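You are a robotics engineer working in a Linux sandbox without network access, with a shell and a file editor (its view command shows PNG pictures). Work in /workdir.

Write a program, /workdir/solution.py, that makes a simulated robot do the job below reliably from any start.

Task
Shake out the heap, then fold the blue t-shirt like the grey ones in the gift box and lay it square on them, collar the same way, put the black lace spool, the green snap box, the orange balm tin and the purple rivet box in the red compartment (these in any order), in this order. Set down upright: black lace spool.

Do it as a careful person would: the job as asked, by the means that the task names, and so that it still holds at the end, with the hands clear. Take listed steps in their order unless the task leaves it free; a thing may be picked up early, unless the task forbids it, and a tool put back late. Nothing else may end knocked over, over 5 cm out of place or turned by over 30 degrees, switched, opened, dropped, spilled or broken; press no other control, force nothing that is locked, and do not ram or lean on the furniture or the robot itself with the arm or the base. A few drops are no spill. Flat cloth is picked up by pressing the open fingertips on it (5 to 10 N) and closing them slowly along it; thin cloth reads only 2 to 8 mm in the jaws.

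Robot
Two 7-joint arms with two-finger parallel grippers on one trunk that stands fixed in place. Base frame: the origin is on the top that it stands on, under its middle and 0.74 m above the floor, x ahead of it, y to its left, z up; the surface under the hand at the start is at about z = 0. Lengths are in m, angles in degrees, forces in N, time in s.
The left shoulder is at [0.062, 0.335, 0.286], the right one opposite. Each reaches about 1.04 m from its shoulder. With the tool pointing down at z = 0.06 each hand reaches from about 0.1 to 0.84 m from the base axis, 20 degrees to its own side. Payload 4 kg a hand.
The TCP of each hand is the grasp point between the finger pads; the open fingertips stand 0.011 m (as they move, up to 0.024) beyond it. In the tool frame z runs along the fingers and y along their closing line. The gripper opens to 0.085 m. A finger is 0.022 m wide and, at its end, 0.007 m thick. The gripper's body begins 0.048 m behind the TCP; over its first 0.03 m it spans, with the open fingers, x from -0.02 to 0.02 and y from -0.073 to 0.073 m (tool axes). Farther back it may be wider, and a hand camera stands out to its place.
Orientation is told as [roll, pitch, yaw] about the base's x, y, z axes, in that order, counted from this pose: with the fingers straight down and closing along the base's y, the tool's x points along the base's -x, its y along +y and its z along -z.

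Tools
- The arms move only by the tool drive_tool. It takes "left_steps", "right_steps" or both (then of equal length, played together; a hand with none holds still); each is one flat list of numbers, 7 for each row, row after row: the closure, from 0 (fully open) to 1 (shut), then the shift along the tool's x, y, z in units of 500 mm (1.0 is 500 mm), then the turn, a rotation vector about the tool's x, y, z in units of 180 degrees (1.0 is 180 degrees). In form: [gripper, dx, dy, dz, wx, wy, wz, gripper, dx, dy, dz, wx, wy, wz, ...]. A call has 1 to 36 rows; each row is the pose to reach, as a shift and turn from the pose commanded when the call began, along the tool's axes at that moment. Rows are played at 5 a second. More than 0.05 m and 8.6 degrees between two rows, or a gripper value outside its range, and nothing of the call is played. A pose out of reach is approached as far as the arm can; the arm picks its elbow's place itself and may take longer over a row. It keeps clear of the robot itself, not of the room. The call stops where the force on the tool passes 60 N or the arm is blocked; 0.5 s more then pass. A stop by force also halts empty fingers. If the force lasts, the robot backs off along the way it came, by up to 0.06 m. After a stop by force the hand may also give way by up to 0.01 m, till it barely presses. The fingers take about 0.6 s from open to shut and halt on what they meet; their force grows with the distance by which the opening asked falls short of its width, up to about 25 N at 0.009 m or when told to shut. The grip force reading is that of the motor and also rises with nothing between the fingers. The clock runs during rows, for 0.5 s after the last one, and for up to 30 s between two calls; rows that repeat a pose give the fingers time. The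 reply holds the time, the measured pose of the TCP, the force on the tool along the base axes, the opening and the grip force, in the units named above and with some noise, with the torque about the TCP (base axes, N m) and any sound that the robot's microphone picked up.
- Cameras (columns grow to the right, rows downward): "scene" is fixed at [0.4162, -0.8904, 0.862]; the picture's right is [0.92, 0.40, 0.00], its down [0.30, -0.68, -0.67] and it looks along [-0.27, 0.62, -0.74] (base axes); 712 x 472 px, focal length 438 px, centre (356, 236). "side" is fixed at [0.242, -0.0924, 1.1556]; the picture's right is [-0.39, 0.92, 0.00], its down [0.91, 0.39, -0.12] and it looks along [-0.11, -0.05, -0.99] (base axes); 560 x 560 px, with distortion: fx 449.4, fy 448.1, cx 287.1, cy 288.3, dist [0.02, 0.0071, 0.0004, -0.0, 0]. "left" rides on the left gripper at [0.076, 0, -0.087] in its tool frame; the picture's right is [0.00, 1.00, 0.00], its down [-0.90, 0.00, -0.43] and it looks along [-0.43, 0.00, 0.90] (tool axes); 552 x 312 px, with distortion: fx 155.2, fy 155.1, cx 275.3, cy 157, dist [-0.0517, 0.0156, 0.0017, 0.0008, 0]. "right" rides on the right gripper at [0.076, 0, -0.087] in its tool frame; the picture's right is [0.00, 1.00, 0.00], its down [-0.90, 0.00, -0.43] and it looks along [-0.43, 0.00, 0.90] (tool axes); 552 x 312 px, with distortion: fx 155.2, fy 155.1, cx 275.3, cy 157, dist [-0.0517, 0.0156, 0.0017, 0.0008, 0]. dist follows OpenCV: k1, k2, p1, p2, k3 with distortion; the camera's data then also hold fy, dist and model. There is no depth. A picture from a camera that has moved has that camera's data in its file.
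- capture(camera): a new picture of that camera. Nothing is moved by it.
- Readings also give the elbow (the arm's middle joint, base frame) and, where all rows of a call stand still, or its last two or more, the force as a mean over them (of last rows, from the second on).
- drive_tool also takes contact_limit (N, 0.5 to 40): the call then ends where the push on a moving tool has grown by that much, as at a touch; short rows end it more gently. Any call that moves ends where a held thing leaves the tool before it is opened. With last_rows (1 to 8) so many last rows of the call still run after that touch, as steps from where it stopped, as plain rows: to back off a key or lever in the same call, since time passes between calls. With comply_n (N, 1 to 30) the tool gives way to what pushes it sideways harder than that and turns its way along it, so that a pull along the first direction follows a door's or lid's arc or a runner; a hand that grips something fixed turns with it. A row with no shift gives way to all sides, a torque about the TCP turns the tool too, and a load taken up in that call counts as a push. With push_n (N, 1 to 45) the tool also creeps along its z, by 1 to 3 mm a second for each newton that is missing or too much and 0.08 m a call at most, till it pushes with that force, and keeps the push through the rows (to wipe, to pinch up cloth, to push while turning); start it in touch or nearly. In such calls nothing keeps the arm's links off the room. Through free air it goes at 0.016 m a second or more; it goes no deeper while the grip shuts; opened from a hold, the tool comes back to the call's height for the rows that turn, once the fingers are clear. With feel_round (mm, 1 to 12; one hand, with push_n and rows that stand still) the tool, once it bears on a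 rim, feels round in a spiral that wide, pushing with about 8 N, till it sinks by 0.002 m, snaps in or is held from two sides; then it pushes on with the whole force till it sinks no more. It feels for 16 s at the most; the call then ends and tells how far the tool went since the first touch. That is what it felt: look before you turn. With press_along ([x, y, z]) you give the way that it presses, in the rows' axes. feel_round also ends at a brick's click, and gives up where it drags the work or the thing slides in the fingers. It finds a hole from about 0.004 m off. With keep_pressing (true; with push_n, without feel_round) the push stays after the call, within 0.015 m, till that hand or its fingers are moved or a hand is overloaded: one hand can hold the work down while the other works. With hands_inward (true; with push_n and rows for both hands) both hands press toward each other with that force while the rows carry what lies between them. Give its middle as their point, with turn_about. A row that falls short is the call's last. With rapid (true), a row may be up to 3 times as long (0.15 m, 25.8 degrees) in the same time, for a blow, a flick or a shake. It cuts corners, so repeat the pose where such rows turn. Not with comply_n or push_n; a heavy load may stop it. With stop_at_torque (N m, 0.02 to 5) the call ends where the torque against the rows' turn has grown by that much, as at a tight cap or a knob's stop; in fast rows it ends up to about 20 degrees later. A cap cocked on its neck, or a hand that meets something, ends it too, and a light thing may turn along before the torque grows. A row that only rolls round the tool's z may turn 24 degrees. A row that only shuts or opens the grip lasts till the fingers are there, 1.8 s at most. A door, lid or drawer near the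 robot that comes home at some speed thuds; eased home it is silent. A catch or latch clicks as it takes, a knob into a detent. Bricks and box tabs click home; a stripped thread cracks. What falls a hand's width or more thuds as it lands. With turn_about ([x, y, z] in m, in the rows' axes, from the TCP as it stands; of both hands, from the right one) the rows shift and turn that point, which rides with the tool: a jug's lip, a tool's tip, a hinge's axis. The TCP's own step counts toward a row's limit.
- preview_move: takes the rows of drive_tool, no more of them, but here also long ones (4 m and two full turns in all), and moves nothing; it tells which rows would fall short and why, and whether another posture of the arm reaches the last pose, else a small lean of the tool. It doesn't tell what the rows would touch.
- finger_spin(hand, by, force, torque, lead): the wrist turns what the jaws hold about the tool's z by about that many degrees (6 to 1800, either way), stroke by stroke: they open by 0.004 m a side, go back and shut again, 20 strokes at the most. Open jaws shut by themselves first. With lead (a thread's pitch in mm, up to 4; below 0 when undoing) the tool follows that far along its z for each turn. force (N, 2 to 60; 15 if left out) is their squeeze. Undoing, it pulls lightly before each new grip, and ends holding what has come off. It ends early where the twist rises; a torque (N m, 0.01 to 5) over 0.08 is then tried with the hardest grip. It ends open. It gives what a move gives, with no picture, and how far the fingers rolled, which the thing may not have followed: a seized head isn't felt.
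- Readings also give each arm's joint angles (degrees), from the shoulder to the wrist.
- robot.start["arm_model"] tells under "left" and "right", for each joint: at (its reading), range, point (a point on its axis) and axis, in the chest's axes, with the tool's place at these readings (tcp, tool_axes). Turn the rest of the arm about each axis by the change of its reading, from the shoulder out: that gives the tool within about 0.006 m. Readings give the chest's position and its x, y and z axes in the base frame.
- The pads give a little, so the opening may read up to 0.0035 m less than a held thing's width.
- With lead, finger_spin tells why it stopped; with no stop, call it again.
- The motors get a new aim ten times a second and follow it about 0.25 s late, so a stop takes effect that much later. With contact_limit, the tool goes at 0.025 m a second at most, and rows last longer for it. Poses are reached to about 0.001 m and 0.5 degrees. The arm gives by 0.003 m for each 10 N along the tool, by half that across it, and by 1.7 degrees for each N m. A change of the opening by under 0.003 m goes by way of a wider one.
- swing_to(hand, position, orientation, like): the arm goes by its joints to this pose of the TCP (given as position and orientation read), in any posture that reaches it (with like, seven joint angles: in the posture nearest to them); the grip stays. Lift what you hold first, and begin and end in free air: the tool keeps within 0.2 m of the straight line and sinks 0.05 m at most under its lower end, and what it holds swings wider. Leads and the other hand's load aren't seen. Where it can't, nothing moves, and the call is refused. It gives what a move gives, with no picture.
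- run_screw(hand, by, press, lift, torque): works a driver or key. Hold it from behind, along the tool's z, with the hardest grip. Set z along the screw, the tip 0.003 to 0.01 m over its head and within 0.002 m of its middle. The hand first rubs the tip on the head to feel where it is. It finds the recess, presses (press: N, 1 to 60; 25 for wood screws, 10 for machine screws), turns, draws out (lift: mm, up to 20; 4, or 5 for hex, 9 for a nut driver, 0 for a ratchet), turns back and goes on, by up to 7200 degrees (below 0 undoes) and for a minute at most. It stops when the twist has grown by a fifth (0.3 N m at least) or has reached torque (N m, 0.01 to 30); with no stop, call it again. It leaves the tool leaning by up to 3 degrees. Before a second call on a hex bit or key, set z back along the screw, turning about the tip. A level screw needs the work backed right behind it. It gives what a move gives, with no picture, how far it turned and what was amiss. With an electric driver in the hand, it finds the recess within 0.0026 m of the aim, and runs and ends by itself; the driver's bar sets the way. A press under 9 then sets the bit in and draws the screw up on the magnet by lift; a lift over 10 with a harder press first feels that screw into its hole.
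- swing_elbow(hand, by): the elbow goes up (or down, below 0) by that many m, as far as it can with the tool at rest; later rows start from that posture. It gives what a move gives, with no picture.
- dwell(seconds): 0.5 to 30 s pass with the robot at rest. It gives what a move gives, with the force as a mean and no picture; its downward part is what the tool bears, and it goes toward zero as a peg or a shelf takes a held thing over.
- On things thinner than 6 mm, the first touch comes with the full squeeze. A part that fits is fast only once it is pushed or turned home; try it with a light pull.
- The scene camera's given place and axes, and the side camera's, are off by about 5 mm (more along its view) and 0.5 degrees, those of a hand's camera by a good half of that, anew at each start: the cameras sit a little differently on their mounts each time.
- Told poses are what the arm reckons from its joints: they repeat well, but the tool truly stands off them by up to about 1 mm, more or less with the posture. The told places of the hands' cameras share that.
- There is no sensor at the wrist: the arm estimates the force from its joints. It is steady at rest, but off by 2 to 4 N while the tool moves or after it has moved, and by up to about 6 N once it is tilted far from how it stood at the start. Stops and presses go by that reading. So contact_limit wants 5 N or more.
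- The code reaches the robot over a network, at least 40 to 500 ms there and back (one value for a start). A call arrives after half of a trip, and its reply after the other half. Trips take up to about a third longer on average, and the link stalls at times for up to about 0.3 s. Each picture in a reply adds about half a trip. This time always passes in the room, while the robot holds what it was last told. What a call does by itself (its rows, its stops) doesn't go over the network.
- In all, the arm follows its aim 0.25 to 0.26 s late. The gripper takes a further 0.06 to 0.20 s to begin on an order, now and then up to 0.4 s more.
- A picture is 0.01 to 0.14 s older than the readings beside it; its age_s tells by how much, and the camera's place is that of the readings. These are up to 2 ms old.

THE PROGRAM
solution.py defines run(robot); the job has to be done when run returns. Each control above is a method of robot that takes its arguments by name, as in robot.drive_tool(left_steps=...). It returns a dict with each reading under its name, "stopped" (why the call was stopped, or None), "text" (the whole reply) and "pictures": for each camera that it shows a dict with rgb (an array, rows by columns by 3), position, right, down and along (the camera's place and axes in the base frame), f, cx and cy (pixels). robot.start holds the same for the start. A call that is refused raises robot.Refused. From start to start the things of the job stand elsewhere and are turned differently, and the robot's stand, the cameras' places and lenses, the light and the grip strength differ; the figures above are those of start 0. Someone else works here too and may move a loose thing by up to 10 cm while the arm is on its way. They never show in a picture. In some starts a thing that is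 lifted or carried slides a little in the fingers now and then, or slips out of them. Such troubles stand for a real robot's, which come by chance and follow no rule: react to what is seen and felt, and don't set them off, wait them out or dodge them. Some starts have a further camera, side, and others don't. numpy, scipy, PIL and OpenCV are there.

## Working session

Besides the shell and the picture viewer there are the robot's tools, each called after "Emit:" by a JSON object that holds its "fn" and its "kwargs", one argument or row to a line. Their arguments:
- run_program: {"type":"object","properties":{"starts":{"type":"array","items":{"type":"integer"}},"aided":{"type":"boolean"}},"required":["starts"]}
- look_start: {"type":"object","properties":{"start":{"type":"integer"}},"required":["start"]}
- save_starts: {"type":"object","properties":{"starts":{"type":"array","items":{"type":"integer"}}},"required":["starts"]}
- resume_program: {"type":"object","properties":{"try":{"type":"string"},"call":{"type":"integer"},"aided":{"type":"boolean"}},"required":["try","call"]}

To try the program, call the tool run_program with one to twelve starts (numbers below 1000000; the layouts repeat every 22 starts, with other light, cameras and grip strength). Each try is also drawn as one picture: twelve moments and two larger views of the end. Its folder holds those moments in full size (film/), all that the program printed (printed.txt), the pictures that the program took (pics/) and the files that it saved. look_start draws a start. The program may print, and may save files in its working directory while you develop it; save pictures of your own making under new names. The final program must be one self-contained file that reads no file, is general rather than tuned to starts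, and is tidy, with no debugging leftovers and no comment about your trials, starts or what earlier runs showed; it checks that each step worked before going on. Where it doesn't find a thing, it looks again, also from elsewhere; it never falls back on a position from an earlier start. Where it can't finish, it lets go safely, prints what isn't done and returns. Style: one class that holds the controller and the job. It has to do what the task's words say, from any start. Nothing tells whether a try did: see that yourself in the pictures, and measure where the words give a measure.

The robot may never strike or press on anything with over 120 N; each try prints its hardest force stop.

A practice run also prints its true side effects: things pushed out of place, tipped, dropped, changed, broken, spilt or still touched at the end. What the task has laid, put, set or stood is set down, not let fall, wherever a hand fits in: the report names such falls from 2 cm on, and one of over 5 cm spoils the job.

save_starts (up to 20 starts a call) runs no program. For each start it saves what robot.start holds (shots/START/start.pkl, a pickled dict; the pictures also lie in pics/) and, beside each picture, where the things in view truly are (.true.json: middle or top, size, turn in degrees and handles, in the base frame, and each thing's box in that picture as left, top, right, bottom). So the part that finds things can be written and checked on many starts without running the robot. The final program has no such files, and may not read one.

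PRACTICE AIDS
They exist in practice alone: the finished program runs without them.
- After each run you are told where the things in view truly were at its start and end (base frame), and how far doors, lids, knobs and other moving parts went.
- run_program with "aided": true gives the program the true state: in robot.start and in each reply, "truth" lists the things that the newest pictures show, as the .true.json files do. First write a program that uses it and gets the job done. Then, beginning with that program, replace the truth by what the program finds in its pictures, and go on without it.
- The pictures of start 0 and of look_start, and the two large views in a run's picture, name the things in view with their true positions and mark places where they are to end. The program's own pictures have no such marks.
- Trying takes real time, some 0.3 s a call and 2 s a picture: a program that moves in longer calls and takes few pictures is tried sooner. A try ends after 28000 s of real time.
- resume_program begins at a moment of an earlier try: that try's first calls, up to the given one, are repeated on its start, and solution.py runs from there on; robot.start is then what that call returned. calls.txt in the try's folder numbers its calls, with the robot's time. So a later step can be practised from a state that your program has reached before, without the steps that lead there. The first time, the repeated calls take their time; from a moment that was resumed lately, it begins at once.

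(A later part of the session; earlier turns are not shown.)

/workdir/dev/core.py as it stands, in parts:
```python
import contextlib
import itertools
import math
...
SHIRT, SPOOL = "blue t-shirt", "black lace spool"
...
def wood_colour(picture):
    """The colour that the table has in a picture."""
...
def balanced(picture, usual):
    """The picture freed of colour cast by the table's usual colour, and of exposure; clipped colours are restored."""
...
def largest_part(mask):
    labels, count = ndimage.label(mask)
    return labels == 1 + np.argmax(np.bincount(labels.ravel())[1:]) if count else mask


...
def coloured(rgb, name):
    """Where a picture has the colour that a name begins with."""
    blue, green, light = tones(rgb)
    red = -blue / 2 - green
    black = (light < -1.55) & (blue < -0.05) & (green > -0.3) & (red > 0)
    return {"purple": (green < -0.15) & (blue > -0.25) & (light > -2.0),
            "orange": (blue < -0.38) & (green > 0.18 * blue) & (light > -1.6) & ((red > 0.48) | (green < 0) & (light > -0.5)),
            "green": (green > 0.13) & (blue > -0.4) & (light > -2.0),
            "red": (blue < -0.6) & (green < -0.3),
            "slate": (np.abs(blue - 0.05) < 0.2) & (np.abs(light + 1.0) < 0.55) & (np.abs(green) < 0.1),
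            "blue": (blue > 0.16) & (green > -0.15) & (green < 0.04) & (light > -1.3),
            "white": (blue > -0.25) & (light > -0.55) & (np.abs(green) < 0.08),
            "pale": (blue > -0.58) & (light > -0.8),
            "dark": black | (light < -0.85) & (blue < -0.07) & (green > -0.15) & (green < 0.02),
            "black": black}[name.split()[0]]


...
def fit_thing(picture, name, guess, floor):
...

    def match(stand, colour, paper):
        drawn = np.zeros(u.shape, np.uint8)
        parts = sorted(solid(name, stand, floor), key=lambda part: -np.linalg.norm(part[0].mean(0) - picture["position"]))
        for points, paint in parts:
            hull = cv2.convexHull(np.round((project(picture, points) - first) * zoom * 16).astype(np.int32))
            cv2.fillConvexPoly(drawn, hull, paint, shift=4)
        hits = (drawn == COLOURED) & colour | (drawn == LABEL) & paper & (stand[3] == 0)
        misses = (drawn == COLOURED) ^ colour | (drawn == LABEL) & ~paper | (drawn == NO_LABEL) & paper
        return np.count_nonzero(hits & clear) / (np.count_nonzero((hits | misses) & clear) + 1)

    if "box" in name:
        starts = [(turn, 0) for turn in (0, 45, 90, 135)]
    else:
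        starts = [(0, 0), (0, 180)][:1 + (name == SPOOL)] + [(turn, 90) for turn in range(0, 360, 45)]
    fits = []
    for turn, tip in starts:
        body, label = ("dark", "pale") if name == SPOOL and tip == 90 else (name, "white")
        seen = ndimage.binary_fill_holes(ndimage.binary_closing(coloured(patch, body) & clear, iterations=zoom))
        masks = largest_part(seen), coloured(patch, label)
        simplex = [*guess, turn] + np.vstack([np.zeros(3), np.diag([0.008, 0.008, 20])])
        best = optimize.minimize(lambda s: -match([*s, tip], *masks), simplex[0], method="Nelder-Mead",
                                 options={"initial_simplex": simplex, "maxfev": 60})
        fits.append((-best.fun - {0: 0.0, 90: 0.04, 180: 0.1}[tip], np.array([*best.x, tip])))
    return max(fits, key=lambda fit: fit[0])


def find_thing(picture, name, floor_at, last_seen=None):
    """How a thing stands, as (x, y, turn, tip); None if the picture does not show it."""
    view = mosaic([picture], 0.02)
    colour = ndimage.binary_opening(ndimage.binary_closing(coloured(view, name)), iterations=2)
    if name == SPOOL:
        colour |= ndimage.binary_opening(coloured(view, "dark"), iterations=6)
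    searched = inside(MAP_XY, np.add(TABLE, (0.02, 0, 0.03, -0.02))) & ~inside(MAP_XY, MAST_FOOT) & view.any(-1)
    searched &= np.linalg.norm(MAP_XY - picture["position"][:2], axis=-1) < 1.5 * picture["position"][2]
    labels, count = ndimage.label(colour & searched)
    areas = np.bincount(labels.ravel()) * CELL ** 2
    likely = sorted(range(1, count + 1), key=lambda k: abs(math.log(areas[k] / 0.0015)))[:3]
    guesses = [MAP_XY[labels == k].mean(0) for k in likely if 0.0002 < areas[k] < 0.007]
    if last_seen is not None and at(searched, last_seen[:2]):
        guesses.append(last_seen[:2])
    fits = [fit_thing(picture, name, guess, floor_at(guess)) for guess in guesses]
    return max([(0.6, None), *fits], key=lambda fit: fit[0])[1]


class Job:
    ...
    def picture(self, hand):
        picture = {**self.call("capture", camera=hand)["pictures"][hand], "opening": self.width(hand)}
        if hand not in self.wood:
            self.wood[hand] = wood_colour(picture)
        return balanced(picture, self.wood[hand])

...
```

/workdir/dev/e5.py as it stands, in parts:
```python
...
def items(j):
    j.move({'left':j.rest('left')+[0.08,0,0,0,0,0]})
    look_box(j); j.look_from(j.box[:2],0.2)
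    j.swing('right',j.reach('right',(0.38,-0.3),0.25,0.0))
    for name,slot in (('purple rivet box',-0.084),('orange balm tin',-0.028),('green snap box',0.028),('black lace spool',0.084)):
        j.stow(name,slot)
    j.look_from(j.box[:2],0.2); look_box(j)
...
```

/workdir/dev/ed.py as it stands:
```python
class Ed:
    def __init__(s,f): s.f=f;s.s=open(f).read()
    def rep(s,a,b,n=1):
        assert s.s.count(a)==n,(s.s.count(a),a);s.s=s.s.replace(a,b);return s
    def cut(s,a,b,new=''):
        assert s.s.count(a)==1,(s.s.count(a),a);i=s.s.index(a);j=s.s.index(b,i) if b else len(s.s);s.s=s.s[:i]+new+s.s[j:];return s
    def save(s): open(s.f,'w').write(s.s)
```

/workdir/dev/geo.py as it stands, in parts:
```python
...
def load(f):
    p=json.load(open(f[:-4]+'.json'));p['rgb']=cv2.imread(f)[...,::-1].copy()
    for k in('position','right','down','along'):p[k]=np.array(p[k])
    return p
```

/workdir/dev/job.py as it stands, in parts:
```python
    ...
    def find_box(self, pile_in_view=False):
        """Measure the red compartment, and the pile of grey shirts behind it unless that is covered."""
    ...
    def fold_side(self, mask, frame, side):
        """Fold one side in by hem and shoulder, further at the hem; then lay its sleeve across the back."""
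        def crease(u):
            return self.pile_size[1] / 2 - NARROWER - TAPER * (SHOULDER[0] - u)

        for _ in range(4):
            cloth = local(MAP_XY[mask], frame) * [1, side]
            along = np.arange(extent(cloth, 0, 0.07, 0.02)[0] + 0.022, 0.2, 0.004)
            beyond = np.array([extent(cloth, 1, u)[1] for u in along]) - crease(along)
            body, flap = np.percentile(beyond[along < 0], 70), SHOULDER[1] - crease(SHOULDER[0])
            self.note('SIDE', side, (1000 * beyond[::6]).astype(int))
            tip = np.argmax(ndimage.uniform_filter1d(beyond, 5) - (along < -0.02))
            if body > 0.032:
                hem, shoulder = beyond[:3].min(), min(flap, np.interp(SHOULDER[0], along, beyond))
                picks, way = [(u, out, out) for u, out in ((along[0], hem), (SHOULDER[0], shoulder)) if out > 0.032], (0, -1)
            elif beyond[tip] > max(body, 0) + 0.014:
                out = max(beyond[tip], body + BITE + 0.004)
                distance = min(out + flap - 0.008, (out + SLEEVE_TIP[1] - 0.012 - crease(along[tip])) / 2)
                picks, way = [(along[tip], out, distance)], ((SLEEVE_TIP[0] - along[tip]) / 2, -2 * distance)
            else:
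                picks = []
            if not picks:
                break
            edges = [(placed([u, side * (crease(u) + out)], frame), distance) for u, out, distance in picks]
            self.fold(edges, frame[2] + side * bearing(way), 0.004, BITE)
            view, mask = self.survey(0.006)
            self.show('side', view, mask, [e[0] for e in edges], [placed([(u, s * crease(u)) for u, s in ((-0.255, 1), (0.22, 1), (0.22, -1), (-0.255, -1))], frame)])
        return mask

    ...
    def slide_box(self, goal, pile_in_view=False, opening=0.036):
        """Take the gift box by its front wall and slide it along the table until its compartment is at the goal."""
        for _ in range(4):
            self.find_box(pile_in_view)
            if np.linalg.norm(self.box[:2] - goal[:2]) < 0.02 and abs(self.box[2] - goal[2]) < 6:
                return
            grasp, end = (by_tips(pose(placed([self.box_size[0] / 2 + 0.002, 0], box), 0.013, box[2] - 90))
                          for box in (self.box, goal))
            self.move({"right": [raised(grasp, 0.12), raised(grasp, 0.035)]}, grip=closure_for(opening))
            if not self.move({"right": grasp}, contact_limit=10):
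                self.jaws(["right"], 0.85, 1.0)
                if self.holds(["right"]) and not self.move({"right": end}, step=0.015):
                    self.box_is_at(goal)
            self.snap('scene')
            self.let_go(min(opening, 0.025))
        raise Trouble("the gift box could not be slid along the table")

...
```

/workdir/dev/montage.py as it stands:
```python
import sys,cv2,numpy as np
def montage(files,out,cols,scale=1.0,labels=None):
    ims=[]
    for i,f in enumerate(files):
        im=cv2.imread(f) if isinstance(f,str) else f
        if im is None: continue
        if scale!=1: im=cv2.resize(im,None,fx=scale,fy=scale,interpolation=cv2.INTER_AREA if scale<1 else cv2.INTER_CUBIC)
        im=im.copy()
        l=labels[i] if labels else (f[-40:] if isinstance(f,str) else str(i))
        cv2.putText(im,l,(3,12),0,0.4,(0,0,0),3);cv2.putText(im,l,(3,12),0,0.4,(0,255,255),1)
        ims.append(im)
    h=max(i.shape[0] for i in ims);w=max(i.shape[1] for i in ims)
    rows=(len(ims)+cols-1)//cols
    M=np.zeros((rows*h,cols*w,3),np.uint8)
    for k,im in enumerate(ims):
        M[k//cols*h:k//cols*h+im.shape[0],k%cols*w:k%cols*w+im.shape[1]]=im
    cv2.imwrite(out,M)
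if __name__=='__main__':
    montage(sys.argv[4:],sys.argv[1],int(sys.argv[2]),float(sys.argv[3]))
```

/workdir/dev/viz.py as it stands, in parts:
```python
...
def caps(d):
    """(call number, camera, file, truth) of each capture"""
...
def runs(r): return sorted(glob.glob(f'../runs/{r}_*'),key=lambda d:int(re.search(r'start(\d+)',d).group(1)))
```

View /workdir/dev/m1.png

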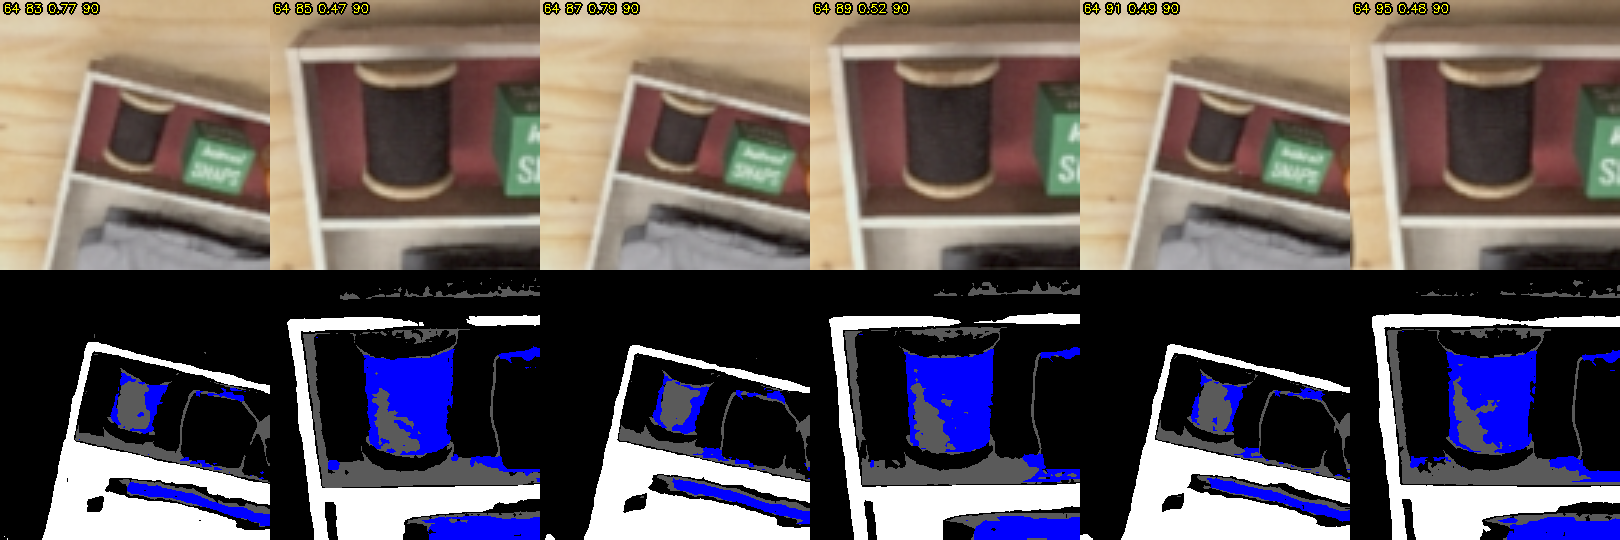

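```bash
cd /workdir/dev; cat > p.py <<'E'
from ed import Ed
e=Ed('core.py')
e.rep('''"white": (blue > -0.25) & (light''','''"white": (blue > -0.25) & (blue < 0.2) & (light''')
e.rep('''    fits = []
    for turn, tip in starts:
        body, label = ("dark", "pale") if name == SPOOL and tip == 90 else (name, "white")
        seen = ndimage.binary_fill_holes(ndimage.binary_closing(coloured(patch, body) & clear, iterations=zoom))
        masks = largest_part(seen), coloured(patch, label)
''','''    fits = []
    for turn, tip in starts:
        masks = seen("dark", 0.02, "pale") if name == SPOOL and tip == 90 else seen(name, 0.0, "white")
''')
e.rep('''    def match(stand, colour, paper):''','''    @functools.cache
    def seen(body, least_width, label):
        pixels = 1 + round(zoom * picture["f"] * least_width / np.linalg.norm([*guess, floor] - picture["position"]))
        mask = ndimage.binary_closing(coloured(patch, body) & clear, iterations=zoom).astype(np.uint8)
        mask = cv2.morphologyEx(mask, cv2.MORPH_OPEN, cv2.getStructuringElement(cv2.MORPH_ELLIPSE, (pixels, pixels)))
        return ndimage.binary_fill_holes(largest_part(mask)), coloured(patch, label)

    def match(stand, colour, paper):''')
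e.rep('import itertools','import functools\nimport itertools')
e.rep('''    colour = ndimage.binary_opening(ndimage.binary_closing(coloured(view, name)), iterations=2)
''','''    colour = ndimage.binary_opening(ndimage.binary_closing(coloured(view, name)), np.ones((3, 3)))
''')
e.rep('if 0.0002 < areas[k] < 0.007]','if 0.00012 < areas[k] < 0.007]').rep('areas[k] / 0.0015)))[:3]','areas[k] / 0.001)))[:4]')
e.save()
e=Ed('job.py')
e.rep('''        for _ in range(4):
            self.find_box(pile_in_view)''','''        for shift in (0.004, 0.009, -0.001, 0.012, 0.004):
            self.find_box(pile_in_view)''').rep('self.box_size[0] / 2 + 0.002, 0]','self.box_size[0] / 2 + shift, 0]')
e.save()
E
python3 p.py; cat > t49.py <<'E'
import sys,time,pickle
from viz import *
from multiprocessing import Pool
def one(d):
    cs={c[0]:c for c in caps(d)};usual=C.wood_colour(load([c for c in cs.values() if c[1]=='right'][0][2]));out=[];n=0;box=None;last={}
    for l in open(d+'/log.txt'):
        m=re.match(r'#(\d+) cap right',l)
        if m: n=int(m.group(1))
        m=re.match(r'(LOCATE|CLOSE|SPOT) (\w+ \w+ \w+) (.*)',l)
        if m:
            old=eval(m.group(3));name=m.group(2)
            if not re.search(sys.argv[2],name): continue
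            p=load(cs[n][2]);p['opening']=0.08
            new=C.find_thing(C.balanced(p,usual),name,lambda xy:0.0 if xy[0]>0.38 else 0.004,last.get(name))
            if new is not None: last[name]=new
            out.append((d[8:11],d[-2:],n,m.group(1)[0],name[:6],old,new))
    return out
with Pool(2) as P: R=sum(P.map(one,sum((runs(r) for r in sys.argv[1].split(',')),[])),[])
print(len(R),'old None',sum(r[5] is None for r in R),'new None',sum(r[6] is None for r in R))
f=lambda s:None if s is None else f'{s[0]:.3f},{s[1]:.3f},{s[3]:.0f}'
for r in R:
    o,n=r[5:]
    if o is None and n is not None and n[3]==0 and 0.25<n[0]<0.35 and n[1]<-0.44: continue
    if (o is None)!=(n is None) or o is not None and (np.linalg.norm(n[:2]-o[:2])>0.004 or n[3]!=o[3]): print(*r[:3],r[4][0],f(o),f(n))
print('none:',*[f'{r[0][1:]}-{r[1]}/{r[2]}{r[4][0]}' for r in R if r[6] is None])
E
time python3 t49.py 010,011,013,014 black; python3 - <<'E'
from viz import *
o=[]
for d in runs('010')+runs('011')+runs('013')+runs('014'):
    L=[l for l in open(d+'/log.txt') if not l.startswith('   TEXT')]
    for i,l in enumerate(L):
        if l.startswith('item width'):
            z=[]
            for m in L[i+1:i+7]:
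                if ' cap ' in m: break
                if 'STOP' in m and 'changed by' in m: z.append(round(1000*float(re.search(r'r \[\S+ \S+ (\S+)\]',m).group(1))))
            if z: o.append(tuple(z[:2]))
import collections
print(len(o),sorted(collections.Counter(o).items()))
E
```

```text
344 old None 90 new None 21
010 36 440 b 0.287,-0.541,90 0.303,-0.510,0
010 36 446 b 0.375,-0.839,90 0.303,-0.510,0
010 39 256 b 0.432,-0.186,90 0.438,-0.185,90
010 39 282 b 0.390,-0.845,90 None
011 57 216 b None 0.119,0.171,0
013 64 302 b 0.230,-0.552,0 0.282,-0.516,0
013 66 262 b None 0.454,-0.204,180
013 66 264 b None 0.453,-0.205,180
014 64 85 b None 0.343,-0.523,90
014 64 89 b None 0.343,-0.524,90
014 64 91 b 0.290,-0.572,0 0.345,-0.520,90
014 64 95 b None 0.344,-0.523,90
014 64 97 b None 0.347,-0.521,90
014 64 101 b None 0.344,-0.524,90
014 64 105 b None 0.343,-0.524,90
014 64 107 b None 0.347,-0.523,90
014 64 111 b None 0.343,-0.524,90
014 64 115 b None 0.344,-0.524,90
014 64 129 b None 0.344,-0.524,90
014 64 133 b None 0.344,-0.524,90
014 64 137 b None 0.344,-0.524,90
014 64 141 b None 0.345,-0.524,90
014 64 145 b None 0.344,-0.525,90
014 64 149 b None 0.344,-0.524,90
014 64 151 b 0.293,-0.569,0 0.347,-0.520,90
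014 64 155 b None 0.344,-0.524,90
014 64 159 b None 0.343,-0.524,90
014 64 161 b 0.291,-0.570,0 0.347,-0.522,90
014 64 183 b None 0.305,-0.500,90
014 64 187 b None 0.302,-0.500,90
none: 10-36/450b 10-39/282b 10-39/286b 10-45/249b 10-45/251b 10-45/253b 13-66/268b 13-66/272b 13-66/276b 13-66/280b 13-66/284b 13-66/299b 13-66/303b 13-66/307b 13-66/311b 13-66/315b 13-66/319b 13-66/323b 14-36/131b 14-36/133b 14-39/171b
180 [((25,), 2), ((29,), 1), ((31,), 1), ((32,), 4), ((33,), 6), ((34,), 14), ((35,), 15), ((36,), 29), ((37,), 25), ((38,), 27), ((39,), 19), ((40,), 21), ((41,), 7), ((42,), 2), ((43,), 1), ((44,), 1), ((53, 53), 1), ((58, 40), 1), ((62, 47), 1), ((64, 64), 1), ((66, 66), 1)]
real	3m19.404s
user	5m22.494s
sys	0m12.935s
```

```bash
cd /workdir/dev; wc -l core.py job.py devtools.py e9.py; cat mk.sh; cat e9.py; cat devtools.py
```

```text
  819 core.py
  709 job.py
   42 devtools.py
    7 e9.py
 1577 total
cd /workdir/dev; cat core.py job.py devtools.py $1 > ../solution.py; python3 -c "import ast;ast.parse(open('../solution.py').read())"; date

def run(robot):
    import traceback
    j=Dev(robot); j.attempts=15; j.limits=(0.8,3.0)
    try: j.work()
    except Exception: j.note('ERROR',traceback.format_exc())
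    j.look_from(j.box[:2]-(0.08,0),0.25); j.note('TRUTH',j.now.get('truth'))


import time, pickle
class Dev(Job):
    def __init__(self, robot):
        self.n = 0; self.t0 = time.time(); self.logf = open('log.txt', 'w'); self.k = 0; self.last_truth=None
        super().__init__(robot)
    def note(self, *a):
        print(*[np.round(x, 3).tolist() if isinstance(x, (np.ndarray, float, np.floating)) else x for x in a], file=self.logf, flush=True)
    def truth(self, name='blue t-shirt'):
        for t in self.now.get('truth') or []:
            if t['name'] == name: return t
    def call(self, name, **a):
        try:
            r = super().call(name, **a)
        except self.robot.Refused as e:
            self.note('REFUSED', name, str(e)); raise
        self.n += 1
        if name == 'capture':
            t = self.truth()
            self.note(f'#{self.n} cap', a['camera'], *( (t.get('own_corners'), t.get('neck'), t.get('lies_open'), t.get('top_z')) if t else ()))
        elif name != 'preview_move':
            s = ''
            for h in HANDS:
                if h + '_steps' in a or a.get('hand') == h:
                    m = self.measured(h)
                    s += f" | {h[0]} {np.round(m[:3],4).tolist()} {[round(v) for v in m[3:]]} F{r[h+'_wrist_force']} w{r[h+'_gripper_width']} g{r[h+'_grip_force']} q{[round(v) for v in r[h+'_joint angles']]}".replace(', ', ' ')
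            self.note(f"#{self.n} {name[:5]} t={r['time']:.1f}/{time.time()-self.t0:.0f}", s, ('STOP ' + r['stopped']) if r.get('stopped') else '')
            extra = [l for l in r['text'].split('\n') if l and not l.startswith(('time', 'left_', 'right_', 'chest', 'left joints allow', 'right joints allow', 'stopped in'))]
            if extra: self.note('   TEXT', *extra)
        return r
    def snap(self, *cams):
        for c in cams: self.call('capture', camera=c)
    def show(self, name, view, mask=None, points=(), lines=()):
        im = cv2.resize(np.clip(view[..., ::-1], 0, 255).astype(np.uint8), None, fx=2, fy=2, interpolation=cv2.INTER_CUBIC)
        px = lambda p: ((np.asarray(p)[..., :2] - MAP_ORIGIN) / CELL * 2 + 0.5)[..., ::-1].round().astype(np.int32)
        if mask is not None:
            cs, _ = cv2.findContours(cv2.resize(mask.astype(np.uint8), None, fx=2, fy=2, interpolation=cv2.INTER_NEAREST), cv2.RETR_LIST, cv2.CHAIN_APPROX_NONE)
            cv2.drawContours(im, cs, -1, (255, 255, 255), 1)
        for l in lines: cv2.polylines(im, [px(l)], True, (0, 255, 0), 1)
        for i, p in enumerate(points): cv2.circle(im, tuple(int(v) for v in px(p)), 5, [(0, 0, 255), (0, 255, 255), (255, 0, 255), (0, 255, 0)][i % 4], -1)
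        cv2.imwrite(f'v{self.n:03d}_{name}.jpg', im[::-1, ::-1])
```

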